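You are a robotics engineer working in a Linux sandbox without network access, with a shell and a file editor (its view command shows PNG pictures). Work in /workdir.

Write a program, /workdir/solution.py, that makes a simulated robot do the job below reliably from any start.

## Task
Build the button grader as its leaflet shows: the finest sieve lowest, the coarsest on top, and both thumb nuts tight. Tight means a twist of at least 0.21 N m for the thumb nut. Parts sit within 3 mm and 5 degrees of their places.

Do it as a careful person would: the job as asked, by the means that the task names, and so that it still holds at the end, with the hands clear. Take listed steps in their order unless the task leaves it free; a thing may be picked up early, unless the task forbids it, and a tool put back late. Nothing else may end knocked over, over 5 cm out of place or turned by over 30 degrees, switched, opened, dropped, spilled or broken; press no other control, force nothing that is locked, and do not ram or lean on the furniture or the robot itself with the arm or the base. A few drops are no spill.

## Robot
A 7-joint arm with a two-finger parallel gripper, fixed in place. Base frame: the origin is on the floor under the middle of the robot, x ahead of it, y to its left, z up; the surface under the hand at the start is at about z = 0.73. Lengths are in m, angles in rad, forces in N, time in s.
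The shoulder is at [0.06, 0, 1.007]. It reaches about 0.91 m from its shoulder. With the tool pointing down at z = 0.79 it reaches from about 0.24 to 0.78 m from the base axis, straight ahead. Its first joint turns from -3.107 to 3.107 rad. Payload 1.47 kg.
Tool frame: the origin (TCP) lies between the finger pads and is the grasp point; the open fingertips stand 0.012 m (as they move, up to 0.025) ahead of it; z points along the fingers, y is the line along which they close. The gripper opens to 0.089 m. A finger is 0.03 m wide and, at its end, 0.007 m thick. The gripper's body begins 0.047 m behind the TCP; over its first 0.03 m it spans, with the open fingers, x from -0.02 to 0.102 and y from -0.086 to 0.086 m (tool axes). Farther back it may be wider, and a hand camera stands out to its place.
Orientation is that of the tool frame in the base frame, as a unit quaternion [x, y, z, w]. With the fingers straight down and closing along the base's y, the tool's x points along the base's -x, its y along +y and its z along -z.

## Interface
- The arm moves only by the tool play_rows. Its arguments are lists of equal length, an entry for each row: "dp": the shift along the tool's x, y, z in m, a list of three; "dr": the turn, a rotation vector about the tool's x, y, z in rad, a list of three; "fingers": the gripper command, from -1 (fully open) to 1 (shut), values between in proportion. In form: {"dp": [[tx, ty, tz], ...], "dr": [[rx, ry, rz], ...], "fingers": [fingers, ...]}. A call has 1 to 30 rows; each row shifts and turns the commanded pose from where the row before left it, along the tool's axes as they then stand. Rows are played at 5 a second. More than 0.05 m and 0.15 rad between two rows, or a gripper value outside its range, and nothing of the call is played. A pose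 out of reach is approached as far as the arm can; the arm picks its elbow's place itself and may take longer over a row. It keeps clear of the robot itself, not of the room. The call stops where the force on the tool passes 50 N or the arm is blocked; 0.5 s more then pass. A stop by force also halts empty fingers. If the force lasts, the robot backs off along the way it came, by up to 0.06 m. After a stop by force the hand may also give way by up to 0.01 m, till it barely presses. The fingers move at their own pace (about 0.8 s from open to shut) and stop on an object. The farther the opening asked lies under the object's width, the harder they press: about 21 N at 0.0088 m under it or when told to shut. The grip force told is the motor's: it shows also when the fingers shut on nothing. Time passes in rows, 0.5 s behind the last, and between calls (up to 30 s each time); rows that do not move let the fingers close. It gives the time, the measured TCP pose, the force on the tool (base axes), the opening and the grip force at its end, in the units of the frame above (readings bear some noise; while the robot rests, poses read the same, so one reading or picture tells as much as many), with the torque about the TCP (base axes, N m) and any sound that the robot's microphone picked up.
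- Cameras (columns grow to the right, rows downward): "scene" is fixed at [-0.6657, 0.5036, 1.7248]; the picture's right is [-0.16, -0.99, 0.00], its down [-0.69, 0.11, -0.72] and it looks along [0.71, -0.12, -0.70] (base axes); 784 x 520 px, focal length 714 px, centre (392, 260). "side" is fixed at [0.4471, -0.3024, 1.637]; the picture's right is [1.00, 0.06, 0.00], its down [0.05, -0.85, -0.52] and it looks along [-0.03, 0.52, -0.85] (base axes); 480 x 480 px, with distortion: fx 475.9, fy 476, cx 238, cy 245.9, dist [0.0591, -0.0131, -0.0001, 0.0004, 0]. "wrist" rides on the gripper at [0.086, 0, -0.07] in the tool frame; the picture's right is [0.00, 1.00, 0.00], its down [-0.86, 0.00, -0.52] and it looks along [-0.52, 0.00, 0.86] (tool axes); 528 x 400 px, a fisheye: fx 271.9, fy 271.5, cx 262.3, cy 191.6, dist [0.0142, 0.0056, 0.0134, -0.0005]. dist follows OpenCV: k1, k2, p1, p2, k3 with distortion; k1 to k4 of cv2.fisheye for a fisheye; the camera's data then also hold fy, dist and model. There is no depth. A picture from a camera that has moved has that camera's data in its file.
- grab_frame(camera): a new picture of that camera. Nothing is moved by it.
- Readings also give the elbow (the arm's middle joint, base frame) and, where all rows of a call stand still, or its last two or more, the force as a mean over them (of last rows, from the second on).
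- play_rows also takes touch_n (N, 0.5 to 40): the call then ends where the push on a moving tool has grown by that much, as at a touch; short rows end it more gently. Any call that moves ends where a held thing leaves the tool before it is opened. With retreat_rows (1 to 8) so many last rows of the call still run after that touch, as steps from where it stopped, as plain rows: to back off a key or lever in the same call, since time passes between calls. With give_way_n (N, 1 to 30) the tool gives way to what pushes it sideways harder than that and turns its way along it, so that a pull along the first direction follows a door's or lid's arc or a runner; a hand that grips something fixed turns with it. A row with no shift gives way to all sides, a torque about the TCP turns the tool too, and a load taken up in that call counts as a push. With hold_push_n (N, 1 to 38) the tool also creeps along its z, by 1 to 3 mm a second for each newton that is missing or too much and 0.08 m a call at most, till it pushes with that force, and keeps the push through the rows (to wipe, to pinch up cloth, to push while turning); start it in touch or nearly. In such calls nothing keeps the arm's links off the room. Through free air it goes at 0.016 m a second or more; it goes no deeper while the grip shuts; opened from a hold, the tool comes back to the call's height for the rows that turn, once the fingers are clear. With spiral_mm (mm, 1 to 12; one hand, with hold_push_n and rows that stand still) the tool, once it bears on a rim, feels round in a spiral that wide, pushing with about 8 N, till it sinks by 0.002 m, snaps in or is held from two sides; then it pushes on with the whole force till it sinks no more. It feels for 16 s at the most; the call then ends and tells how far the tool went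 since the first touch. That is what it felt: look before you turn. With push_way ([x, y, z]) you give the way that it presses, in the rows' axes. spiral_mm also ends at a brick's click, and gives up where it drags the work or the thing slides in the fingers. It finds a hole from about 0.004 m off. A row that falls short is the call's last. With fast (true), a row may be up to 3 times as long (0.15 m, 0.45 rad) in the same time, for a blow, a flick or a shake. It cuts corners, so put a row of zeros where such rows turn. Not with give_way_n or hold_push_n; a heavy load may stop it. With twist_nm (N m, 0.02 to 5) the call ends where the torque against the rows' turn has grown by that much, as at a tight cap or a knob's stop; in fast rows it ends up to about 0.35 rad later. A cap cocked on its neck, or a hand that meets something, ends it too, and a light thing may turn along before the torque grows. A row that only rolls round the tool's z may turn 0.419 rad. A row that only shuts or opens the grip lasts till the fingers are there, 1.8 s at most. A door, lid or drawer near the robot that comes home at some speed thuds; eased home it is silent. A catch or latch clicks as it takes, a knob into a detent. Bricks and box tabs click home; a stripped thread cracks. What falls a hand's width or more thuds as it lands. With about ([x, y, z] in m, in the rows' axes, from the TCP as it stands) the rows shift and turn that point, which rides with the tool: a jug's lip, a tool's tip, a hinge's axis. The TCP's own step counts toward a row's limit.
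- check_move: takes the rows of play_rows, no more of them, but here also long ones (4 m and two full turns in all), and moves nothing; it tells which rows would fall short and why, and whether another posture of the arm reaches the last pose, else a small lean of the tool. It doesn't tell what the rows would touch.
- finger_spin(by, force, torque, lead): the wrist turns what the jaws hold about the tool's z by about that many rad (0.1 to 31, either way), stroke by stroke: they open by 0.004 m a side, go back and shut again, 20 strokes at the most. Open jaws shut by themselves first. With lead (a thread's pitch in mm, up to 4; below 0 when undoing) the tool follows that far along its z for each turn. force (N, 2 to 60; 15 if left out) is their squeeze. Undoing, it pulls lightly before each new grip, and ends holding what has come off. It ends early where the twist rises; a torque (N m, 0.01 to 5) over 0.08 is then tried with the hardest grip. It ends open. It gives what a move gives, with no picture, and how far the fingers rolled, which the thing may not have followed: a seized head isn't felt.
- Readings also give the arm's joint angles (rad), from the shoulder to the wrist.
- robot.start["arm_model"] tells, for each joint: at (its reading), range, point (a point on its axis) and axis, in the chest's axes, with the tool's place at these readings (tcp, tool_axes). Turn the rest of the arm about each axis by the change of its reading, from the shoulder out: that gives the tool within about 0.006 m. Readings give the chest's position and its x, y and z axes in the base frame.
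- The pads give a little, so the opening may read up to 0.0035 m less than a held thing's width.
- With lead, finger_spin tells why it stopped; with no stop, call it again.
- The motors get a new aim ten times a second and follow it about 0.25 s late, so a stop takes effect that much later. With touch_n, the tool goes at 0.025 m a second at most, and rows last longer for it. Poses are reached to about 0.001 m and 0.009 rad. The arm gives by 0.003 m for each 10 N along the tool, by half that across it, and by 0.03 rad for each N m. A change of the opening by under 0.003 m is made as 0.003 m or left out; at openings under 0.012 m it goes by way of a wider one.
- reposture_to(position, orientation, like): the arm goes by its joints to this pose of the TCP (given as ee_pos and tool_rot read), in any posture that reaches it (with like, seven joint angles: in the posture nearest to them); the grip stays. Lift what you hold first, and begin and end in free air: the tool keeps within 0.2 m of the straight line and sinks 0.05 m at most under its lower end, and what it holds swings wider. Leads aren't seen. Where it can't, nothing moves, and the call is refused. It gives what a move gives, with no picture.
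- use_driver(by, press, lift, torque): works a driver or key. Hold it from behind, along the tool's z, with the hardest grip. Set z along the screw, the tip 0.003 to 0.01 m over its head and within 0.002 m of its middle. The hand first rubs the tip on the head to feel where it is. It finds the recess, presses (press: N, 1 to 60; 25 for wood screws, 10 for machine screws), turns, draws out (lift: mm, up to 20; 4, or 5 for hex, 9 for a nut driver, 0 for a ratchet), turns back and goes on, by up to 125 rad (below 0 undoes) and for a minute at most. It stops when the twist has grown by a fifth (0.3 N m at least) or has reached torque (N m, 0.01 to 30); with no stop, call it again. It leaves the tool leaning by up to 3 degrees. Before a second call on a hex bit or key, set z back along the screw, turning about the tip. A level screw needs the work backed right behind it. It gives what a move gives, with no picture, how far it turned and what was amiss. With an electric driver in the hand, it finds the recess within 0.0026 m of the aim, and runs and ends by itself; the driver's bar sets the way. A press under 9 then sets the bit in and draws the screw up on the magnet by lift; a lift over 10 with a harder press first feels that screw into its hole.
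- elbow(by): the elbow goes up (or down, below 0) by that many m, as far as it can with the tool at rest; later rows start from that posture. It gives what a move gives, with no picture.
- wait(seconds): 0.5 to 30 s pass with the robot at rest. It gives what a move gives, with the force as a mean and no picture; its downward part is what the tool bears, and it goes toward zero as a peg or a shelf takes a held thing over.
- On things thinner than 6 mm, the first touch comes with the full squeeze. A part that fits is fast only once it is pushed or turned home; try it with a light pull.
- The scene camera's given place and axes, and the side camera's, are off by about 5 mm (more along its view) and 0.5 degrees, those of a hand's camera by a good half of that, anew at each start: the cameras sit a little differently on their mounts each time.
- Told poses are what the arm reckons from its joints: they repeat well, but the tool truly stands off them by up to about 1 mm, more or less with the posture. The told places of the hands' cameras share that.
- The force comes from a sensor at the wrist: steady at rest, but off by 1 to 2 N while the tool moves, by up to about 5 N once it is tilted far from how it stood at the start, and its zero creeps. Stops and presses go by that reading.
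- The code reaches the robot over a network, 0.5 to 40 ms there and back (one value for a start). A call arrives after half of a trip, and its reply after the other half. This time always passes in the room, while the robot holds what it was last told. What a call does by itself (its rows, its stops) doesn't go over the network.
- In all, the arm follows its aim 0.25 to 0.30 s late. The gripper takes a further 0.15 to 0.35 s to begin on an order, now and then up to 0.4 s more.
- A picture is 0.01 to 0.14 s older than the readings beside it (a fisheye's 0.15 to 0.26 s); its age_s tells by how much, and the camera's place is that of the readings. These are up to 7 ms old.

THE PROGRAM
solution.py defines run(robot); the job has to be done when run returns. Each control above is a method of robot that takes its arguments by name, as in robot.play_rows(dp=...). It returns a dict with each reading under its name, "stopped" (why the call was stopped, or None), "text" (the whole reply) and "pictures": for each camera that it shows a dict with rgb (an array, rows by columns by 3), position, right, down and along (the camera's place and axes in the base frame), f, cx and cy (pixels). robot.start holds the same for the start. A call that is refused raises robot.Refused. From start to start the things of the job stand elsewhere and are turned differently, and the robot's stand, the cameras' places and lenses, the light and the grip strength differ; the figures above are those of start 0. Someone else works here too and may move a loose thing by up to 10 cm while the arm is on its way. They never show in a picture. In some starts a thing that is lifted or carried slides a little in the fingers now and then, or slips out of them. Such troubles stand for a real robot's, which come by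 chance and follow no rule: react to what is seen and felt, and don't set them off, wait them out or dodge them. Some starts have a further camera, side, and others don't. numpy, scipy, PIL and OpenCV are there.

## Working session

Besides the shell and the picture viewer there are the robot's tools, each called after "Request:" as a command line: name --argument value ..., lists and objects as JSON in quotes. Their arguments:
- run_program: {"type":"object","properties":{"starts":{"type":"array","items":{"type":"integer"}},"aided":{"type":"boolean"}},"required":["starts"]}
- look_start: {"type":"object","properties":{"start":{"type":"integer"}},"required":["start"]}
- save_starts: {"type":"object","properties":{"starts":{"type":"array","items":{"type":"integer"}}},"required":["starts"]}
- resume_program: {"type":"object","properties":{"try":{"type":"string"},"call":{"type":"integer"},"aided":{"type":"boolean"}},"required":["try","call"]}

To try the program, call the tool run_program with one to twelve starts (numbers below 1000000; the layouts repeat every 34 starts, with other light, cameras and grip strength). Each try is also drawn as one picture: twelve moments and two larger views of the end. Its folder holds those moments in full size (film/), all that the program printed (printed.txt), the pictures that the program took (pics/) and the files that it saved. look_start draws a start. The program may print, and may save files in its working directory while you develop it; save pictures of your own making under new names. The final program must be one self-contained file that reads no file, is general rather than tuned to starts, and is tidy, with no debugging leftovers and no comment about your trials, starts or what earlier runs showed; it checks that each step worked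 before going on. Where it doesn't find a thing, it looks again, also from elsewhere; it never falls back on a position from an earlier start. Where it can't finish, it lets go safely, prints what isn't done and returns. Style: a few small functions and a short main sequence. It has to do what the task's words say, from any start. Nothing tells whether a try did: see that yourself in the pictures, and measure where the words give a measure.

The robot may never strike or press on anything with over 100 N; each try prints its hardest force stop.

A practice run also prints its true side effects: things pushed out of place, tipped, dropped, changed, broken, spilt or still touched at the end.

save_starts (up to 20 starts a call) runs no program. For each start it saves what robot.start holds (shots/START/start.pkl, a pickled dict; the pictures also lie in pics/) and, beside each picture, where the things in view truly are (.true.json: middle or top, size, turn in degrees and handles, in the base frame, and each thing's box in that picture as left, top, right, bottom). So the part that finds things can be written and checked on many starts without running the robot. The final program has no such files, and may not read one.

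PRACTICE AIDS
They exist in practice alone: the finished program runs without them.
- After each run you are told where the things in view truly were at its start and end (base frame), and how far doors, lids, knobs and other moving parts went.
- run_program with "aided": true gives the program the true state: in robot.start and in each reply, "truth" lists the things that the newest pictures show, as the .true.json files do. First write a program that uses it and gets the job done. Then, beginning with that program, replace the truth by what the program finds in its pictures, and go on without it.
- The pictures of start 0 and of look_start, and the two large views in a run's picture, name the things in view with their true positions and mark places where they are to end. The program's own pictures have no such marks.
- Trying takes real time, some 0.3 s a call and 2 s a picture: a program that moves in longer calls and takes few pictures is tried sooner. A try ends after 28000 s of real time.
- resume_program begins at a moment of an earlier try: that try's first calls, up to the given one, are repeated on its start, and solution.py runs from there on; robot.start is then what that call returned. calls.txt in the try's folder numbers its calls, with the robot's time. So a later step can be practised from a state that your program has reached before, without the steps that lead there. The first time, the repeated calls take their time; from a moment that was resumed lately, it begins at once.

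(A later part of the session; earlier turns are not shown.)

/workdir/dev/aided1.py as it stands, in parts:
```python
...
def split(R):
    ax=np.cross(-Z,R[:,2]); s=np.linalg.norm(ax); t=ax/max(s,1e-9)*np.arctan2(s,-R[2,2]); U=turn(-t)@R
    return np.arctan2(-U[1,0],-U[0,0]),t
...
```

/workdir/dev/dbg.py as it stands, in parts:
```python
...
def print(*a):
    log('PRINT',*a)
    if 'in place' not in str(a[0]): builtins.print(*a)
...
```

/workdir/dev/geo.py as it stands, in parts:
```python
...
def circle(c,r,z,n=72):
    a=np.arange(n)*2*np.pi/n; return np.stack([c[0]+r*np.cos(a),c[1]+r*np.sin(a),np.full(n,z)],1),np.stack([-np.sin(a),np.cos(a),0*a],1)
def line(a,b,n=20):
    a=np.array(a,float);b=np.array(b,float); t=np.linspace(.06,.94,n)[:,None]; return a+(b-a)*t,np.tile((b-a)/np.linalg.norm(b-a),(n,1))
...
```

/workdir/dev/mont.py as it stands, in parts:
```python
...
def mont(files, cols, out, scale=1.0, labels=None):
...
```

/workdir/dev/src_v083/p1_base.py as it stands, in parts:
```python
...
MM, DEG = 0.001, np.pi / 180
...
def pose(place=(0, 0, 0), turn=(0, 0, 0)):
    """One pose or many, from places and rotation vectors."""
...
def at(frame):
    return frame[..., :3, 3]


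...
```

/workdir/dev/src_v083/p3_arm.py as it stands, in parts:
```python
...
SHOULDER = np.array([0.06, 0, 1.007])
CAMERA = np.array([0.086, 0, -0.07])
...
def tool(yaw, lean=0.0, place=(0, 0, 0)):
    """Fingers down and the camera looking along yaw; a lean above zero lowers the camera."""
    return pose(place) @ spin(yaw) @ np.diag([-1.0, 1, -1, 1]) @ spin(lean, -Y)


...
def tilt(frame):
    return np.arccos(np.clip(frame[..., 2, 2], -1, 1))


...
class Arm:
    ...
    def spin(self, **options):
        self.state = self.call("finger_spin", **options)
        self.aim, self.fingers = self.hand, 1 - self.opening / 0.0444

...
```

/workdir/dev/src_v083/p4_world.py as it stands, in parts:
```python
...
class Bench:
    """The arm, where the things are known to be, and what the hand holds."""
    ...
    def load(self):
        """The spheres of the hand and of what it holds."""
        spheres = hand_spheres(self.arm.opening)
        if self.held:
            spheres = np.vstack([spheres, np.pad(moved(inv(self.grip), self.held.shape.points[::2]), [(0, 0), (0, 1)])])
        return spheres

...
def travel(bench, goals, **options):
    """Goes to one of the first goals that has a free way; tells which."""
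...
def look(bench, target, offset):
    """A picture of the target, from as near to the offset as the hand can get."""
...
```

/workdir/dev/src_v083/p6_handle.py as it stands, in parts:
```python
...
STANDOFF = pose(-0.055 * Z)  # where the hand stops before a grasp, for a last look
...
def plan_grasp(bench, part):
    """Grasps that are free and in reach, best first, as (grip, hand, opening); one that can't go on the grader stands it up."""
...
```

```bash
cd /workdir/dev; ls; cat build.py; cat w10.py | head -50; cat mkres.py
```

```text
a.png
aided1.py
all.txt
b.png
b1.py
b2.py
b3.py
body_lean.py
build.py
c.png
c1.py
dbg.py
dbg2.py
drag1.py
drop.py
e1.py
e2.py
ed.py
fix0.npy
g1.py
g1b.py
g2.py
g3.py
gather.py
geo.py
joints.pkl
lab.pkl
lg.sh
lib0.py
lib1.py
light.npy
mesh.pkl
mkres.py
mont.py
next1.py
o1.txt
o2.txt
pj.py
pj0.py
pj1.py
probe.py
q1.py
q2.py
q3.py
q4.py
q5.py
q6.py
q7.py
q8.py
q9.py
qs.py
r1.py
r2.py
r3.py
r4.py
r5.py
r6.py
r7.py
r8.py
r9.py
res_tmp.py
s1.py
s2.py
s3.py
sc0.png
sc12.png
sc18.png
sc24.png
sc30.png
sc6.png
sets.py
solution_v038.py
solution_v052.py
solution_v077.py
solution_v078.py
solution_v083.py
src_v038
src_v052
src_v059
src_v077
src_v078
src_v083
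st0.py
st1.py
stats.py
t1.py
t2.py
t3.py
t4.py
t5.py
t6.py
tq.py
tq2.py
tv.py
tw.py
u1.py
u10.py
u11.py
u12.py
u13.py
u14.py
u15.py
u16.py
u17.py
u18.py
u2.py
u3.py
u4.py
u5.py
u6.py
u6a.txt
u6b.txt
u7.py
u8.py
u9.py
v1.py
v2.py
v3.py
v4.py
v5.py
w1.py
w10.py
w11.py
w12.py
w2.py
w3.py
w4.py
w5.py
w6.py
w7.py
w9.py
x1.py
x2.py
x3.py
import sys,glob
parts=sorted(glob.glob('/workdir/src/p[0-9]*.py'))
s=''.join(open(p).read() for p in parts)
for extra in sys.argv[1:]: s+='\n\n'+open(extra).read()
open('/workdir/solution.py','w').write(s.rstrip()+'\n')
print(len(s.splitlines()),'lines')
import pickle,glob,types
exec(''.join(open(p).read() for p in sorted(glob.glob('/workdir/src/p[0-9]*.py'))))
np.set_printoptions(suppress=True,linewidth=220,precision=2)
def shots(run):
    out=[]
    with open(f'/workdir/runs/{run}/shots.pkl','rb') as f:
        while True:
            try: out.append(pickle.load(f))
            except EOFError: return out
def bench_at(s):
    b=Bench(types.SimpleNamespace(start=s['state'],Refused=Exception))
    for t,(n,T,pl) in zip([b.base,b.board,b.leaflet,*b.rests,*b.parts],s['world']['things']): t.pose,t.placed=T,pl
    b.arm.can_follow=lambda rows:True
    return b
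if __name__=='__main__':
    S=shots('079_start13623'); b=bench_at(S[80]); p=b.parts[10]
    p.pose=pose([.6278,.0885,.7425],Z*-48*DEG)@spin(36.9*DEG,Y)
    b.arm.state['width']=WIDTH[NUT]+0.03
    o=plan_grasp(b,p)
    print('aim',at(b.arm.aim),attitude(b.arm.aim),reachable(b.arm.aim))
    for k in (0,1,2,3,4,5,6,9,13,20,30,45,70,80,90,99):
        g,h,op=o[k]; pre=h@pose(-0.055*Z)
        print(k,'lean',attitude(h)[0]/DEG,'roll %.2f'%attitude(h)[1],'grip lean %.0f'%(180-tilt(g)/DEG),'op',round(op,3),'reach',reachable(h),reachable(pre),[bool(reachable(lifted(pre,z-pre[2,3]))) for z in (.8,.825,.85,.9)],'z %.3f'%pre[2,3],'clr %.3f'%b.clearance(pre[None],b.load())[0], plan_way(b,pre) is not None)
"""mkres.py body.py RUN:PIC ... : solution.py that restores the bench as it was at that picture and runs body(bench)."""
import sys,subprocess,re
from tv import *
body=sys.argv[1]; L=lambda T:None if T is None else np.array(T).tolist(); C=[]
for a in sys.argv[2:]:
    run,k=a.split(':'); s=shots(run)[int(k)]; w=s['world']
    C.append(dict(ee=L(s['state']['ee_pos']),fix=L(s['fix']),bal=L(s['balance']),things=[(n,L(T),pl) for n,T,pl in w['things']],held=w['held'],grip=L(w['grip']),fingers=1-s['state']['width']/.0444))
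    grabs=[l.split()[0] for l in open(f'/workdir/runs/{run}/calls.txt') if 'grab_frame' in l]
    print(run,'call',grabs[int(k)])
open('res_tmp.py','w').write(f'''
CASES={C!r}
def restored(robot):
    c=min(CASES,key=lambda c:norm(np.subtract(c['ee'],robot.start['ee_pos'])))
    b=Bench(robot); Picture.correction=np.array(c['fix']); Picture.balance=np.float32(c['bal']); b.arm.fingers=float(np.clip(c['fingers'],-1,1))
    for t,(n,T,pl) in zip([b.base,b.board,b.leaflet,*b.rests,*b.parts],c['things']):
        t.pose,t.placed=None if T is None else np.array(T),pl
        if n==c['held']: b.held=t; b.arm.fingers=1.0; b.grip=np.array(c['grip'])
    return b
'''+open(body).read()+'''
def run(robot): body(restored(robot))
''')
subprocess.run(['python','build.py','res_tmp.py','dbg.py'])
```

```bash
cd /workdir/runs/083_start17011; python - <<'E'
import json,glob,numpy as np,cv2
fs=sorted(glob.glob('pics/*_wrist.json'))
def proj(d,p):
    R=np.array([d['right'],d['down'],d['along']]); x,y,z=R@(np.array(p)-d['position'])
    a=np.hypot(x,y); t=np.arctan2(a,z); s=t*np.polyval([*d['dist'][::-1],1],t*t)/a
    return d['f']*s*x+d['cx'], d['fy']*s*y+d['cy'], np.linalg.norm([x,y,z])
tiles=[]
for f in fs:
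    d=json.load(open(f)); n=int(f.split('/')[1][:3])
    if n>520: break
    u,v,r=proj(d,[0.86,0.27,0.74])
    if 40<u<490 and 40<v<320 and r<0.55:
        im=cv2.imread(f.replace('.json','.png'))
        for p,c in (([0.826,0.264,0.742],(0,0,255)),([0.903,0.276,0.738],(0,255,0))):
            a,b,_=proj(d,p); cv2.circle(im,(int(a),int(b)),14,c,1)
        im=cv2.copyMakeBorder(im,80,80,80,80,0)[int(v):int(v)+160,int(u):int(u)+160].copy()
        cv2.putText(im,str(n),(2,14),0,0.5,(255,255,0),1); tiles.append(im)
print(len(tiles))
tiles=tiles[:64]
while len(tiles)%8: tiles.append(np.zeros_like(tiles[0]))
cv2.imwrite('/workdir/dev/a.png',np.vstack([np.hstack(tiles[i:i+8]) for i in range(0,len(tiles),8)]))
E
```

```text
24
```

View /workdir/dev/a.png

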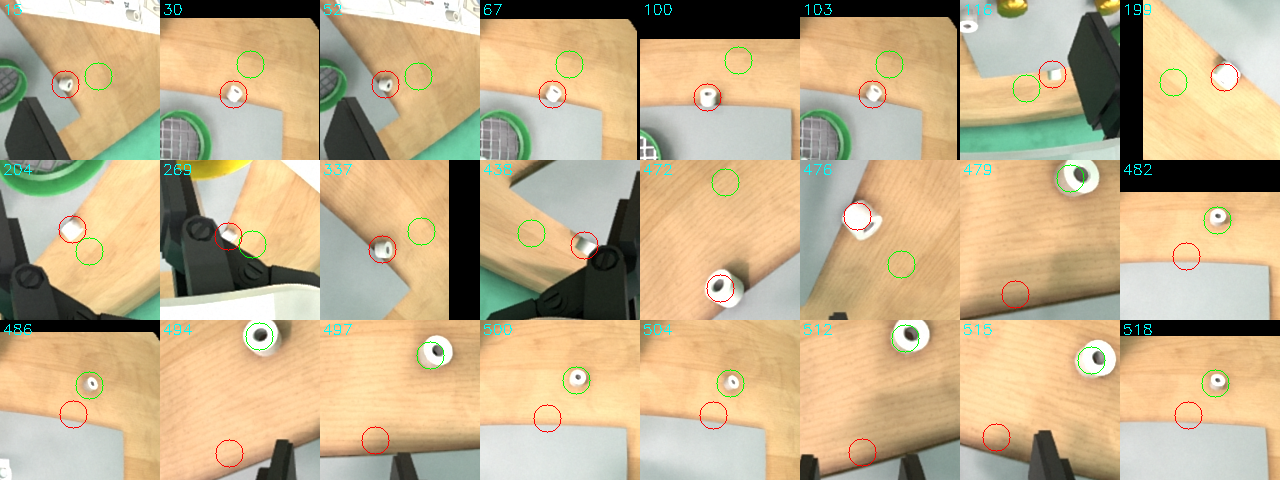

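```bash
cd /workdir/dev; cat > y1.py <<'E'
import types,sys
exec(open('w10.py').read().split("def shots")[0])
def mk(place, which=9):
    st=dict(ee_pos=[0.6,0.2,1.05],tool_rot=[0,1,0,0],width=0.05)
    st['joint angles']=[0,0,0,1,0,1,0]
    b=Bench(types.SimpleNamespace(start=st,Refused=Exception))
    b.base.pose=pose([0.53,0.389,0.739],Z*-45*DEG); b.board.pose=pose([0.495,0.354,0.73],Z*-45*DEG)
    b.leaflet.pose=b.board.pose@pose([0,0.22,0])@spin(-30*DEG,X)
    for p in b.parts[:9]: p.pose=b.base.pose@p.seat; p.placed=True
    b.arm.aim=tool(np.pi,0,[0.6,0.15,1.05])
    b.arm.can_follow=lambda rows:True
    def play(poses,**k): b.arm.aim=np.array(poses[-1]); return True
    b.arm.play=play; b.arm.picture=lambda:None; b.arm.right_elbow=lambda:None
    p=b.parts[which]; p.pose=pose(place)
    return b,p
if __name__=='__main__':
  for which,z in (9,.738),(10,.74),(0,.744):
    for r in np.arange(0.80,0.90,0.01):
        place=SHOULDER*[1,1,0]+r*np.array([np.cos(.316),np.sin(.316),0])+Z*z
        b,p=mk(place,which)
        res=[]
        sides, far = ((55, -55, -170), 0.75) if which else ((42,-42),1)
        for side in sides:
            off=(b.base.pose @ spin(side * DEG))[:3, :3] @ [0, -0.14*far, 0.18*far]
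            try: look(b,place,off); res.append(np.round((at(b.arm.aim@pose(CAMERA))-place)*1000).astype(int).tolist())
            except Trouble as t: res.append(None)
        o=plan_grasp(b,p); 
        try: k=travel(b,[h@STANDOFF for _,h,_ in o]); g=(k,round(180-tilt(o[k][1])/DEG))
        except Trouble: g=None
        print(p.name,round(r,2),'dist %.3f'%norm(place-SHOULDER),res,len(o),g)
E
python y1.py
```

```text
left collar 0.8 dist 0.844 [[36, -69, 153], [-131, 16, 113], [-8, 52, 160]] 0 None
left collar 0.81 dist 0.853 [[3, -88, 162], [-130, 28, 153], [-16, 21, 164]] 0 None
left collar 0.82 dist 0.863 [[21, -74, 165], [-51, 44, 149], [-2, 0, 198]] 18 (0, 40)
left collar 0.83 dist 0.873 [[-4, -61, 139], [-87, 17, 190], [-13, 8, 158]] 20 (0, 40)
left collar 0.84 dist 0.882 [[10, -76, 198], [-54, 28, 153], [-26, 19, 170]] 16 (0, 40)
left collar 0.85 dist 0.892 [[-15, -68, 179], [-97, 1, 165], [-8, -37, 154]] 8 (0, 40)
left collar 0.86 dist 0.901 [[-10, -69, 190], [-41, 39, 153], [-27, -51, 167]] 0 None
left collar 0.87 dist 0.911 [[-25, -36, 203], [-52, 9, 189], [-41, -12, 176]] 0 None
left collar 0.88 dist 0.920 [[-46, -84, 238], [-66, 13, 188], [-45, 45, 185]] 0 None
left collar 0.89 dist 0.930 [[-26, -60, 157], [-79, 29, 197], None] 0 None
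right thumb nut 0.8 dist 0.843 [[6, -73, 167], [-107, 18, 131], [-6, 64, 179]] 0 None
right thumb nut 0.81 dist 0.853 [[-2, -73, 157], [-128, -3, 135], [-40, 44, 144]] 2 (0, 40)
right thumb nut 0.82 dist 0.862 [[-3, -73, 152], [-80, 26, 151], [-4, 15, 173]] 36 (0, 40)
right thumb nut 0.83 dist 0.872 [[3, -84, 181], [-89, 41, 197], [-19, -27, 157]] 47 (0, 40)
right thumb nut 0.84 dist 0.881 [[-13, -67, 172], [-73, 2, 154], [5, 20, 192]] 42 (0, 40)
right thumb nut 0.85 dist 0.891 [[15, -65, 153], [-81, 28, 165], [-33, 63, 169]] 24 (0, 40)
right thumb nut 0.86 dist 0.900 [[-15, -64, 144], [-76, 0, 184], None] 0 None
right thumb nut 0.87 dist 0.910 [[-2, -64, 174], [-93, -3, 173], [-16, -59, 201]] 0 None
right thumb nut 0.88 dist 0.920 [None, [-53, 14, 171], [-61, -31, 243]] 0 None
right thumb nut 0.89 dist 0.929 [[-26, -63, 159], [-62, 31, 149], None] 0 None
catch pan 0.8 dist 0.842 [[-27, -108, 214], [-139, -8, 180]] 0 None
catch pan 0.81 dist 0.852 [[9, -110, 212], [-140, -8, 180]] 0 None
catch pan 0.82 dist 0.861 [[-23, -100, 181], [-141, -8, 182]] 0 None
catch pan 0.83 dist 0.871 [[1, -99, 182], [-141, -7, 170]] 0 None
catch pan 0.84 dist 0.880 [[-7, -114, 198], [-159, 10, 195]] 0 None
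catch pan 0.85 dist 0.890 [[-39, -72, 214], [-112, 11, 208]] 0 None
catch pan 0.86 dist 0.899 [[-9, -87, 201], [-123, -13, 202]] 0 None
catch pan 0.87 dist 0.909 [[-33, -116, 225], [-116, -11, 192]] 0 None
catch pan 0.88 dist 0.918 [[-3, -100, 229], [-78, -19, 214]] 0 None
catch pan 0.89 dist 0.928 [[-29, -107, 204], [-107, 7, 179]] 0 None
```

```bash
cd /workdir/runs/083_start17024; grep -n -i "stop\|force" calls.txt | head; cat printed.txt | head -30; ls pics | grep png | tr '\n' ' '; sed -n 225,300p calls.txt | tr '\n' ';'
```

```text
catch pan: in place
blue sieve: in place
green sieve: in place
yellow sieve: in place
orange sieve: in place
red sieve: the fingers didn't get it
red sieve: in place
cover: in place
clamp bar: in place
right collar: stopped in row 18: the held thing left the tool; the commanded pose is now the measured one
right collar: in place
left collar: in place
right thumb nut: holds 0.41 N m
right thumb nut: in place
left thumb nut: holds 0.42 N m
left thumb nut: in place
The grader is built.
000_scene.png 000_side.png 000_wrist.png 006_wrist.png 008_wrist.png 013_wrist.png 016_wrist.png 020_wrist.png 023_wrist.png 027_wrist.png 030_wrist.png 034_wrist.png 040_wrist.png 045_wrist.png 050_wrist.png 057_wrist.png 061_wrist.png 065_wrist.png 074_wrist.png 078_wrist.png 083_wrist.png 088_wrist.png 095_wrist.png 098_wrist.png 102_wrist.png 111_wrist.png 114_wrist.png 119_wrist.png 125_wrist.png 131_wrist.png 135_wrist.png 138_wrist.png 146_wrist.png 149_wrist.png 154_wrist.png 159_wrist.png 166_wrist.png 169_wrist.png 173_wrist.png 181_wrist.png 185_wrist.png 189_wrist.png 195_wrist.png 201_wrist.png 204_wrist.png 208_wrist.png 215_wrist.png 218_wrist.png 223_wrist.png 228_wrist.png 239_wrist.png 242_wrist.png 248_wrist.png 253_wrist.png 259_wrist.png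 264_wrist.png 271_wrist.png 274_wrist.png 277_wrist.png 285_wrist.png 288_wrist.png 292_wrist.png 296_wrist.png 303_wrist.png 306_wrist.png 309_wrist.png 320_wrist.png 323_wrist.png 327_wrist.png 332_wrist.png 338_wrist.png 341_wrist.png 352_wrist.png 355_wrist.png 358_wrist.png 362_wrist.png 372_wrist.png 376_wrist.png 379_wrist.png 385_wrist.png 388_wrist.png 391_wrist.png 402_wrist.png 405_wrist.png 411_wrist.png 416_wrist.png 421_wrist.png 424_wrist.png 428_wrist.png 434_wrist.png 446_wrist.png 449_wrist.png 452_wrist.png 456_wrist.png 460_wrist.png 463_wrist.png 467_wrist.png 474_wrist.png 477_wrist.png 501_wrist.png 504_wrist.png 507_wrist.png 510_wrist.png 514_wrist.png 520_wrist.png 523_wrist.png 533_wrist.png 537_wrist.png 540_wrist.png 543_wrist.png 548_wrist.png 554_wrist.png 557_wrist.png 650_wrist.png 653_wrist.png 656_wrist.png 659_wrist.png 664_wrist.png 670_wrist.png 673_wrist.png 768_wrist.png 771_wrist.png 775_wrist.png 225 380.3 s grab_frame;226 383.9 s play_rows;227 385.4 s reposture_to;228 385.4 s check_move;229 390.8 s play_rows;230 390.8 s grab_frame;231 392.6 s play_rows;232 393.7 s play_rows;233 395.7 s play_rows;234 397.5 s play_rows;235 400.1 s play_rows;236 400.1 s grab_frame;237 400.6 s check_move;238 404.5 s play_rows;239 404.6 s grab_frame;240 405.6 s check_move;241 413.6 s play_rows;242 413.6 s grab_frame;243 415.9 s play_rows;244 416.9 s play_rows;245 418.6 s play_rows;246 420.2 s play_rows;247 421.4 s play_rows;248 422.8 s play_rows;249 422.8 s grab_frame;250 423.8 s check_move;251 429.9 s play_rows;252 430.0 s grab_frame;253 431.4 s reposture_to;254 431.5 s check_move;255 434.5 s play_rows;256 434.5 s grab_frame;257 437.5 s play_rows;258 437.6 s check_move;259 442.9 s play_rows;260 443.0 s grab_frame;261 444.6 s play_rows;262 445.8 s play_rows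;263 447.8 s play_rows;264 449.6 s play_rows;265 452.1 s play_rows;266 452.2 s grab_frame;267 452.4 s check_move;268 457.6 s play_rows;269 457.6 s grab_frame;270 458.3 s check_move;271 464.9 s play_rows;272 464.9 s grab_frame;273 467.0 s play_rows;274 467.9 s play_rows;275 468.9 s play_rows;276 469.9 s play_rows;277 470.9 s play_rows;278 472.7 s play_rows;279 474.3 s play_rows;280 475.4 s play_rows;281 476.8 s play_rows;282 476.8 s grab_frame;283 477.6 s check_move;284 482.2 s play_rows;285 482.2 s grab_frame;286 482.3 s check_move;287 488.9 s play_rows;288 489.9 s play_rows;289 489.9 s grab_frame;290 492.9 s play_rows;291 492.9 s check_move;292 495.1 s play_rows;293 495.1 s grab_frame;294 496.8 s play_rows;295 498.0 s play_rows;296 500.0 s play_rows;297 501.7 s play_rows;298 504.3 s play_rows;299 504.4 s grab_frame;300 504.5 s check_move;
```

View /workdir/runs/083_start17024/film.png

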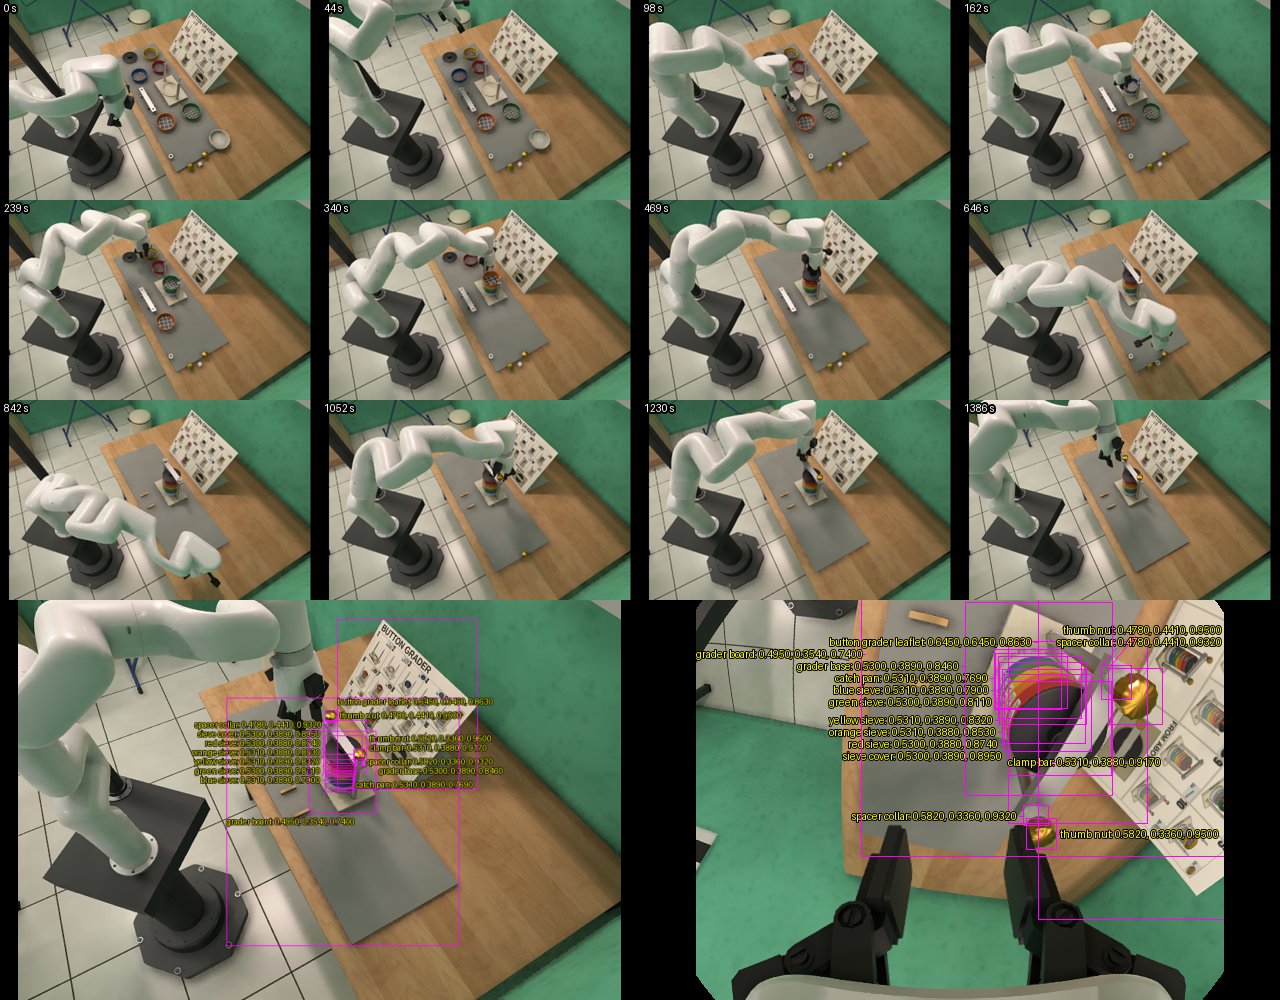

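```bash
cd /workdir/dev; cat dbg.py; echo ------; cat dbg2.py; echo -----; cat lg.sh; cat mont.py
```

```text
import pickle,time,sys,traceback,builtins
np.set_printoptions(suppress=True,linewidth=220,precision=1)
SHOTS=[]; TAG=['']; TRUTH={'last':[]}; CALLS=[0]; BENCH=[None]; T0=time.process_time()
def vec(T): return np.r_[at(T)/MM,Rotation.from_matrix(T[:3,:3]).as_rotvec()/DEG]
def log(*a):
    with open('log.txt','a') as f: builtins.print(f"[c{CALLS[0]} p{len(SHOTS)} cpu{time.process_time()-T0:.0f}]",*a,file=f)
def print(*a):
    log('PRINT',*a)
    if 'in place' not in str(a[0]): builtins.print(*a)
def _picture(self):
    g=self.robot.grab_frame(camera='wrist'); g['tag']=TAG[0] or sys._getframe(1).f_code.co_name; g['state']={k:v for k,v in self.state.items() if k not in('pictures','truth')}
    g['fix']=Picture.correction; g['balance']=Picture.balance; b=BENCH[0]
    if b: g['world']={'things':[(t.name,t.pose,t.placed) for t in [b.base,b.board,b.leaflet,*b.rests,*b.parts]],'held':b.held.name if b.held else None,'grip':b.grip}
    with open('shots.pkl','ab') as f: pickle.dump(g,f)
    SHOTS.append(g['tag'])
    p=Picture(g['pictures']['wrist'],self.hand,self.opening); p.truth=g.get('truth',[]); p.number=len(SHOTS)-1; TRUTH['last']=p.truth
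    return p
Arm.picture=_picture
class Spy:
    def __init__(s,r): s.r=r; s.start=r.start; s.Refused=r.Refused
    def __getattr__(s,n):
        f=getattr(s.r,n)
        def g(**k):
            o=f(**k); CALLS[0]+=1
            if n=='check_move':
                if o.get('would fall short'): log('  short',str(o.get('would fall short'))[:150])
            elif n!='grab_frame' and (o.get('stopped') or k.get('touch_n',6)!=6 or 'hold_push_n' in k or n!='play_rows' or 'twist_nm' in k):
                log('  ',n[:4],k.get('touch_n',''),'stop:',str(o.get('stopped')).replace('the force on the tool changed by as much as was asked','TOUCH').split('; the commanded')[0].replace('stopped in ',''),'pos',np.array(o['ee_pos'])/MM,'F',np.array(o['ft_force']),'Mz %.3f'%o['moment'][2],'w %.1f'%(o['width']/MM),'t',o['time_s'],o.get('sound',''))
            return o
        return g
def tname(p): return {'cover':'sieve cover','base':'grader base'}.get(p.name,'spacer collar' if p.shape is COLLAR else 'thumb nut' if p.shape is NUT else p.name)
def err(part,T):
    if T is None: return 'None'
    xs=[x for x in TRUTH['last'] if x['name']==tname(part)]
    s=f"at {at(T)/MM} tilt {tilt(T)/DEG:.1f} yaw {np.arctan2(level(T)[1,0],level(T)[0,0])/DEG:.1f}"
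    if not xs: return s
    x=min(xs,key=lambda x:norm(at(T)-x['centre']))
    return s+f" | err {(at(T)-x['centre'])/MM} ttilt {x.get('tilt')} tyaw {x['yaw']}"
def spy(name,after):
    f=globals().get(name)
    if f is None: return
    def g(*a,**k):
        try: r=f(*a,**k)
        except Trouble as e: log(name,'TROUBLE',e); raise
        log(name,after(r,*a)); return r
    globals()[name]=g
def _held(b): return f"{b.held.name} {err(b.held,b.arm.hand@inv(b.grip))} part-in-hand {vec(pose(at(inv(b.grip))))[:3]} lean {180-tilt(b.grip)/DEG:.1f} w {b.arm.opening/MM:.1f}"
def _off(b,p):
    return '' if p.pose is None else vec(inv(b.base.pose@p.seat)@p.pose)
spy('calibrate',lambda r,b:f"fix {vec(Picture.correction)} leaflet {b.leaflet.pose is not None}")
spy('survey',lambda r,b,*a:'\n'+'\n'.join(f"      {p.name} {err(p,p.pose)}" for p in b.parts if not p.placed))
spy('examine',lambda r,b,p,*a:f"{p.name} {err(p,p.pose)}")
spy('close_on',lambda r,b,*a:_held(b)+f" hand lean {180-tilt(b.arm.hand)/DEG:.0f}")
spy('measure_grip',lambda r,b,*a:_held(b))
spy('find_grader',lambda r,b,*a:err(b.base,b.base.pose))
spy('confirm',lambda r,b,p,*a:f"{p.name} {r} off {_off(b,p)} {err(p,p.pose)}")
spy('set_down',lambda r,*a:''); spy('lower',lambda r,*a:''); spy('tighten',lambda r,*a:''); spy('recover',lambda r,*a:'')
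spy('label_turn',lambda r,*a:r)
_q=quality
def quality(shape,colour,*a,**k):
    r=_q(shape,colour,*a,**k); log('     q',sys._getframe(1).f_code.co_name,colour,'%.2f'%r); return r
_Bench=Bench
def Bench(robot): BENCH[0]=_Bench(robot); return BENCH[0]
_run=run
def run(robot):
    try: _run(Spy(robot))
    except Exception: log(traceback.format_exc()); builtins.print(traceback.format_exc()[-900:])
    b=BENCH[0]; builtins.print('placed',sum(p.placed for p in b.parts),'calls',CALLS[0],'pics',len(SHOTS),'cpu %.0f'%(time.process_time()-T0),'t',b.arm.state['time_s'])
------
spy('lean_of_stack',lambda r,b,c:f"{r/MM} cover {err(c,c.pose)}")
spy('plan_grasp',lambda r,b,p:f"{p.name} {len(r)} options")
-----
#!/bin/bash
# lg.sh RUN [pattern-from] : condensed log
grep -v "find_grader\|label_turn\|recover\|in place\|     q " /workdir/runs/$1/log.txt | sed 's/  */ /g; s/\[ /[/g' | cut -c1-${W:-190} | awk -v p="${2:-.}" '$0~p{f=1} f' | head -${N:-70}
import cv2, numpy as np, sys
def mont(files, cols, out, scale=1.0, labels=None):
    ims=[cv2.imread(f) if isinstance(f,str) else f for f in files]
    h=max(i.shape[0] for i in ims if i is not None); w=max(i.shape[1] for i in ims if i is not None)
    rows=(len(ims)+cols-1)//cols
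    M=np.zeros((rows*h,cols*w,3),np.uint8)
    for k,i in enumerate(ims):
        if i is None: continue
        M[k//cols*h:k//cols*h+i.shape[0],k%cols*w:k%cols*w+i.shape[1]]=i
        if labels: cv2.putText(M,str(labels[k]),(k%cols*w+5,k//cols*h+20),0,0.7,(0,0,255),2)
    if scale!=1: M=cv2.resize(M,None,fx=scale,fy=scale,interpolation=cv2.INTER_AREA if scale<1 else cv2.INTER_CUBIC)
    cv2.imwrite(out,M)
```

```bash
cd /workdir/dev; python - <<'E'
from mont import mont
ns=[201,204,208,215,218,223,228,239,242,248,253,259]
mont([f'/workdir/runs/083_start17024/pics/{n:03d}_wrist.png' for n in ns],4,'a.png',0.6,ns)
E
python build.py dbg.py dbg2.py
```

```text
1421 lines
```

View /workdir/dev/a.png

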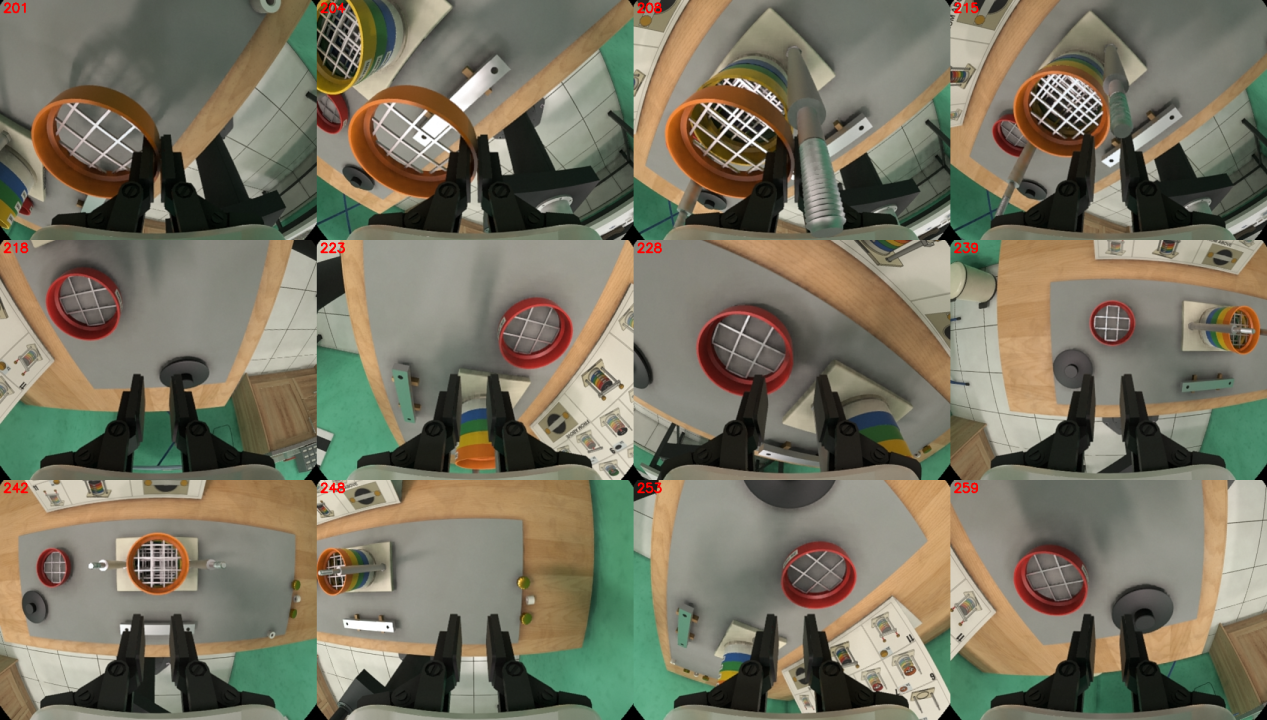

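Request:
run_program --starts '[17024]' --aided true

```text
start 17024: the program ran to its end; ended at 1245 s after 630 calls; force stops 0; side effects: none; picture: runs/084_start17024/film.png
truly, at the start (base frame, m): catch pan middle [0.849, 0.159, 0.753], turned 76.0 degrees; blue sieve middle [0.315, 0.435, 0.753], turned -45.0 degrees; green sieve middle [0.679, 0.276, 0.753], turned -45.0 degrees; yellow sieve middle [0.322, 0.633, 0.753], turned -45.0 degrees; orange sieve middle [0.561, 0.174, 0.753], turned -61.0 degrees; red sieve middle [0.417, 0.537, 0.753], turned -45.0 degrees; sieve cover middle [0.195, 0.571, 0.753], turned -47.0 degrees; clamp bar middle [0.421, 0.279, 0.758], turned -45.0 degrees; spacer collar middle [0.635, 0.006, 0.747], turned 115.0 degrees; spacer collar middle [0.779, 0.013, 0.741], turned 49.0 degrees; thumb nut middle [0.739, -0.014, 0.741], turned 148.0 degrees; thumb nut middle [0.795, 0.062, 0.749], turned 141.0 degrees; grader board middle [0.495, 0.354, 0.74], turned -45.0 degrees
truly, at the end (base frame, m): catch pan middle [0.531, 0.389, 0.769], turned 105.0 degrees; blue sieve middle [0.531, 0.389, 0.79], turned -45.0 degrees; green sieve middle [0.531, 0.389, 0.811], turned -44.0 degrees; yellow sieve middle [0.531, 0.39, 0.832], turned -46.0 degrees; orange sieve middle [0.53, 0.389, 0.853], turned -45.0 degrees; red sieve middle [0.53, 0.389, 0.874], turned -45.0 degrees; sieve cover middle [0.531, 0.389, 0.895], turned -77.0 degrees; clamp bar middle [0.53, 0.389, 0.917], turned -45.0 degrees; spacer collar middle [0.479, 0.441, 0.932], turned 164.0 degrees; spacer collar middle [0.582, 0.336, 0.932], turned 139.0 degrees; thumb nut middle [0.582, 0.337, 0.95], turned -165.0 degrees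; thumb nut middle [0.478, 0.441, 0.95], turned 143.0 degrees; grader base middle [0.53, 0.389, 0.846], turned -45.0 degrees; grader board middle [0.495, 0.354, 0.74], turned -45.0 degrees; button grader leaflet middle [0.645, 0.645, 0.863], turned -44.0 degrees
right thumb nut: holds 0.38 N m
left thumb nut: holds 0.40 N m
The grader is built.
placed 12 calls 630 pics 105 cpu 109 t 1245.4
```

```bash
cd /workdir/runs/083_start17024; python - <<'E'
import glob
L=[l.split() for l in open('calls.txt')]
pics=sorted(int(f[5:8]) for f in glob.glob('pics/*_wrist.png'))[1:]
g=iter(pics); t0=0; out=[]
for n,t,_,name in L:
    s=f"{n}:{name[:4]} {float(t)-t0:.1f}"; t0=float(t)
    if name=='grab_frame': s=f"\n{n}:PIC{next(g)} t={t}"
    out.append(s)
s='  '.join(out); i=s.index('PIC218'); j=s.index('PIC543')
print(s[i:j])
E
```

```text
PIC218 t=316.2  189:chec 0.1  190:play 6.6  191:play 1.5  
192:PIC223 t=324.5  193:play 3.8  194:repo 1.5  195:chec 0.1  196:play 3.5  
197:PIC228 t=333.4  198:play 1.8  199:play 1.1  200:play 2.0  201:play 1.8  202:play 1.8  203:play 1.2  204:play 1.3  205:chec 0.1  206:play 3.5  
207:PIC239 t=348.1  208:chec 0.0  209:play 2.6  
210:PIC242 t=350.7  211:repo 1.5  212:repo 1.4  213:repo 1.4  214:chec 0.0  215:play 3.0  
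216:PIC248 t=358.0  217:repo 7.1  218:chec 0.0  219:play 5.6  
220:PIC253 t=370.7  221:repo 1.6  222:chec 0.0  223:play 6.6  224:play 1.4  
225:PIC259 t=380.3  226:play 3.6  227:repo 1.5  228:chec 0.0  229:play 5.4  
230:PIC264 t=390.8  231:play 1.8  232:play 1.1  233:play 2.0  234:play 1.8  235:play 2.6  
236:PIC271 t=400.1  237:chec 0.5  238:play 3.9  
239:PIC274 t=404.6  240:chec 1.0  241:play 8.0  
242:PIC277 t=413.6  243:play 2.3  244:play 1.0  245:play 1.7  246:play 1.6  247:play 1.2  248:play 1.4  
249:PIC285 t=422.8  250:chec 1.0  251:play 6.1  
252:PIC288 t=430.0  253:repo 1.4  254:chec 0.1  255:play 3.0  
256:PIC292 t=434.5  257:play 3.0  258:chec 0.1  259:play 5.3  
260:PIC296 t=443.0  261:play 1.6  262:play 1.2  263:play 2.0  264:play 1.8  265:play 2.5  
266:PIC303 t=452.2  267:chec 0.2  268:play 5.2  
269:PIC306 t=457.6  270:chec 0.7  271:play 6.6  
272:PIC309 t=464.9  273:play 2.1  274:play 0.9  275:play 1.0  276:play 1.0  277:play 1.0  278:play 1.8  279:play 1.6  280:play 1.1  281:play 1.4  
282:PIC320 t=476.8  283:chec 0.8  284:play 4.6  
285:PIC323 t=482.2  286:chec 0.1  287:play 6.6  288:play 1.0  
289:PIC327 t=489.9  290:play 3.0  291:chec 0.0  292:play 2.2  
293:PIC332 t=495.1  294:play 1.7  295:play 1.2  296:play 2.0  297:play 1.7  298:play 2.6  
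299:PIC338 t=504.4  300:chec 0.1  301:play 2.8  
302:PIC341 t=507.3  303:play 5.1  304:play 1.0  305:play 1.0  306:play 0.9  307:play 1.0  308:play 4.1  309:play 1.6  310:play 1.1  311:play 1.4  
312:PIC352 t=524.5  313:chec 1.0  314:play 5.4  
315:PIC355 t=530.9  316:chec 0.1  317:play 4.4  
318:PIC358 t=535.4  319:repo 1.3  320:chec 0.0  321:play 6.0  
322:PIC362 t=542.7  323:play 3.7  324:chec 0.3  325:play 3.6  326:play 3.6  327:play 1.4  328:play 1.6  329:chec 0.1  330:play 5.5  
331:PIC372 t=562.6  332:repo 1.5  333:chec 0.0  334:play 3.0  
335:PIC376 t=567.1  336:chec 0.1  337:play 2.5  
338:PIC379 t=569.8  339:repo 4.1  340:chec 0.1  341:play 6.5  342:play 3.4  
343:PIC385 t=584.0  344:chec 0.0  345:play 6.0  
346:PIC388 t=590.0  347:chec 0.1  348:play 4.8  
349:PIC391 t=594.9  350:play 2.9  351:repo 1.7  352:chec 0.0  353:play 2.0  354:play 3.6  355:play 6.5  356:play 1.6  357:chec 0.0  358:play 3.8  
359:PIC402 t=617.1  360:chec 0.0  361:play 2.6  
362:PIC405 t=619.7  363:repo 1.2  364:repo 1.3  365:repo 1.2  366:chec 0.1  367:play 2.5  
368:PIC411 t=626.0  369:repo 4.4  370:chec 0.0  371:play 6.6  372:play 3.3  
373:PIC416 t=640.4  374:repo 1.6  375:chec 0.0  376:play 4.2  
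377:PIC421 t=646.2  378:chec 0.0  379:play 5.6  
380:PIC424 t=651.9  381:play 4.4  382:chec 0.0  383:play 2.4  
384:PIC428 t=658.7  385:play 1.9  386:play 1.2  387:play 1.7  388:play 1.6  389:play 2.6  
390:PIC434 t=667.7  391:chec 0.6  392:play 3.8  393:play 1.8  394:play 1.2  395:play 1.4  396:repo 1.2  397:repo 0.7  398:repo 0.8  399:chec 0.1  400:play 2.9  
401:PIC446 t=682.3  402:chec 0.0  403:play 2.6  
404:PIC449 t=684.9  405:chec 0.1  406:play 2.5  
407:PIC452 t=687.6  408:repo 4.3  409:chec 0.1  410:play 6.0  
411:PIC456 t=698.0  412:repo 1.3  413:chec 0.1  414:play 6.1  
415:PIC460 t=705.6  416:chec 0.0  417:play 2.4  
418:PIC463 t=708.0  419:play 4.7  420:chec 0.1  421:play 3.6  
422:PIC467 t=716.4  423:play 1.6  424:play 1.2  425:play 2.0  426:play 1.6  427:play 2.5  
428:PIC474 t=725.4  429:chec 0.2  430:play 5.1  
431:PIC477 t=730.8  432:play 2.0  433:play 1.0  434:play 1.0  435:play 2.7  436:play 1.2  437:play 1.0  438:play 1.2  439:play 1.2  440:play 1.0  441:play 1.1  442:play 1.2  443:play 0.9  444:play 1.2  445:play 1.1  446:play 1.0  447:play 1.1  448:play 1.2  449:play 1.0  450:play 1.3  451:play 1.8  452:play 1.1  453:play 1.2  
454:PIC501 t=758.3  455:chec 0.8  456:play 4.4  
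457:PIC504 t=763.5  458:chec 0.0  459:play 6.2  
460:PIC507 t=769.8  461:chec 0.0  462:play 2.4  
463:PIC510 t=772.2  464:play 4.2  465:chec 0.0  466:play 3.6  
467:PIC514 t=780.0  468:play 1.7  469:play 1.1  470:play 2.0  471:play 1.8  472:play 2.6  
473:PIC520 t=789.2  474:chec 0.2  475:play 5.6  
476:PIC523 t=795.0  477:play 1.9  478:play 0.9  479:play 1.0  480:play 1.3  481:play 10.6  482:play 1.8  483:play 1.1  484:play 1.4  
485:PIC533 t=815.0  486:chec 0.8  487:play 6.6  488:play 2.0  
489:PIC537 t=824.4  490:chec 0.1  491:play 6.0  
492:PIC540 t=830.5  493:chec 0.1  494:play 4.2  
495:
```

```bash
cd /workdir; cat > solution.py <<'E'
def run(robot):
    print(robot.start["text"][:900])
E
```

```text
(no output)
```

Request:
resume_program --try "083_start17024" --call 388

```text
start 17024: the program ran to its end; ended at 665 s after 0 calls; force stops 1, the hardest at 50 N; side effects: grader collar1 is still touched; picture: runs/085_start17024/film.png
truly, at the start (base frame, m): catch pan middle [0.849, 0.159, 0.753], turned 76.0 degrees; blue sieve middle [0.315, 0.435, 0.753], turned -45.0 degrees; green sieve middle [0.679, 0.276, 0.753], turned -45.0 degrees; yellow sieve middle [0.322, 0.633, 0.753], turned -45.0 degrees; orange sieve middle [0.561, 0.174, 0.753], turned -61.0 degrees; red sieve middle [0.417, 0.537, 0.753], turned -45.0 degrees; sieve cover middle [0.195, 0.571, 0.753], turned -47.0 degrees; clamp bar middle [0.421, 0.279, 0.758], turned -45.0 degrees; spacer collar middle [0.635, 0.006, 0.747], turned 115.0 degrees; spacer collar middle [0.779, 0.013, 0.741], turned 49.0 degrees; thumb nut middle [0.739, -0.014, 0.741], turned 148.0 degrees; thumb nut middle [0.795, 0.062, 0.749], turned 141.0 degrees; grader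 board middle [0.495, 0.354, 0.74], turned -45.0 degrees
truly, at the end (base frame, m): catch pan middle [0.531, 0.389, 0.769], turned 78.0 degrees; blue sieve middle [0.531, 0.389, 0.79], turned -45.0 degrees; green sieve middle [0.53, 0.389, 0.811], turned -45.0 degrees; yellow sieve middle [0.531, 0.389, 0.832], turned -45.0 degrees; orange sieve middle [0.531, 0.388, 0.853], turned -45.0 degrees; red sieve middle [0.53, 0.389, 0.874], turned -45.0 degrees; sieve cover middle [0.53, 0.389, 0.895], turned -77.0 degrees; clamp bar middle [0.531, 0.389, 0.917], turned -45.0 degrees; spacer collar middle [0.635, 0.006, 0.747], turned 115.0 degrees; spacer collar middle [0.766, 0.018, 0.743], turned 92.0 degrees; thumb nut middle [0.739, -0.013, 0.741], turned 148.0 degrees; thumb nut middle [0.795, 0.062, 0.749], turned 141.0 degrees; grader board middle [0.495, 0.354, 0.74], turned -45.0 degrees
time_s: 665.1
ee_pos: [0.7702, 0.0071, 0.7663]
tool_rot: [0.966, 0.077, 0.095, -0.23]
ft_force: [-0.5, 0.6, 0.2]
mean force: [-0.58, 0.47, 0.16]
moment: [-0.1, -0.06, -0.05]
width: 0.0217
grasp_force: 27.1
joint angles: [-0.305, 1.066, 0.319, 1.117, 0.276, 0.916, -0.478]
elbow: [0.3328, -0.069, 1.105]
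joints allow a turn about the tool's z of: [3.84, -2.967]
chest position: [0.0001, 0.0, 1.0068]
chest axes: [[1.0, 0.0, 0.0], [0.0, 1.0, 0.0], [0.0, 0.0, 1.0]]
stops so far: 1, the hardest at 50 N
```

```bash
cd /workdir/dev; python build.py
```

```text
1347 lines
```

```bash
cd /workdir; cat > solution.py <<'E'
def run(robot):
    print([line for line in robot.start["text"].splitlines() if line.startswith(("stop", "ee_pos", "ft_force", "width"))])
E
```

```text
(no output)
```

Request:
resume_program --try "083_start17024" --call 204

```text
start 17024: the program ran to its end; ended at 344 s after 0 calls; force stops 0; side effects: none; picture: runs/086_start17024/film.png
truly, at the start (base frame, m): catch pan middle [0.849, 0.159, 0.753], turned 76.0 degrees; blue sieve middle [0.315, 0.435, 0.753], turned -45.0 degrees; green sieve middle [0.679, 0.276, 0.753], turned -45.0 degrees; yellow sieve middle [0.322, 0.633, 0.753], turned -45.0 degrees; orange sieve middle [0.561, 0.174, 0.753], turned -61.0 degrees; red sieve middle [0.417, 0.537, 0.753], turned -45.0 degrees; sieve cover middle [0.195, 0.571, 0.753], turned -47.0 degrees; clamp bar middle [0.421, 0.279, 0.758], turned -45.0 degrees; spacer collar middle [0.635, 0.006, 0.747], turned 115.0 degrees; spacer collar middle [0.779, 0.013, 0.741], turned 49.0 degrees; thumb nut middle [0.739, -0.014, 0.741], turned 148.0 degrees; thumb nut middle [0.795, 0.062, 0.749], turned 141.0 degrees; grader board middle [0.495, 0.354, 0.74], turned -45.0 degrees
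truly, at the end (base frame, m): catch pan middle [0.531, 0.389, 0.769], turned 78.0 degrees; blue sieve middle [0.531, 0.389, 0.79], turned -45.0 degrees; green sieve middle [0.53, 0.389, 0.811], turned -45.0 degrees; yellow sieve middle [0.531, 0.389, 0.832], turned -45.0 degrees; orange sieve middle [0.531, 0.388, 0.853], turned -45.0 degrees; red sieve middle [0.341, 0.581, 0.753], turned -49.0 degrees; sieve cover middle [0.195, 0.571, 0.753], turned -47.0 degrees; clamp bar middle [0.421, 0.279, 0.758], turned -45.0 degrees; spacer collar middle [0.635, 0.006, 0.747], turned 115.0 degrees; spacer collar middle [0.779, 0.013, 0.741], turned 49.0 degrees; thumb nut middle [0.739, -0.013, 0.741], turned 148.0 degrees; thumb nut middle [0.795, 0.062, 0.749], turned 141.0 degrees; grader base middle [0.53, 0.389, 0.846], turned -45.0 degrees; grader board middle [0.495, 0.354, 0.74], turned -45.0 degrees; button grader leaflet middle [0.645, 0.645, 0.863], turned -44.0 degrees
['ee_pos: [0.4628, 0.5249, 0.8303]', 'ft_force: [-0.5, 0.4, 0.0]', 'width: 0.0189']
```

```bash
cd /workdir/dev; python build.py; python - <<'E'
from mont import mont
ns=[355,358,362,372,376,379,385,388,391,402,405,411,416,421,424,428]
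mont([f'/workdir/runs/083_start17024/pics/{n:03d}_wrist.png' for n in ns],4,'a.png',0.6,ns)
E
```

```text
1347 lines
```

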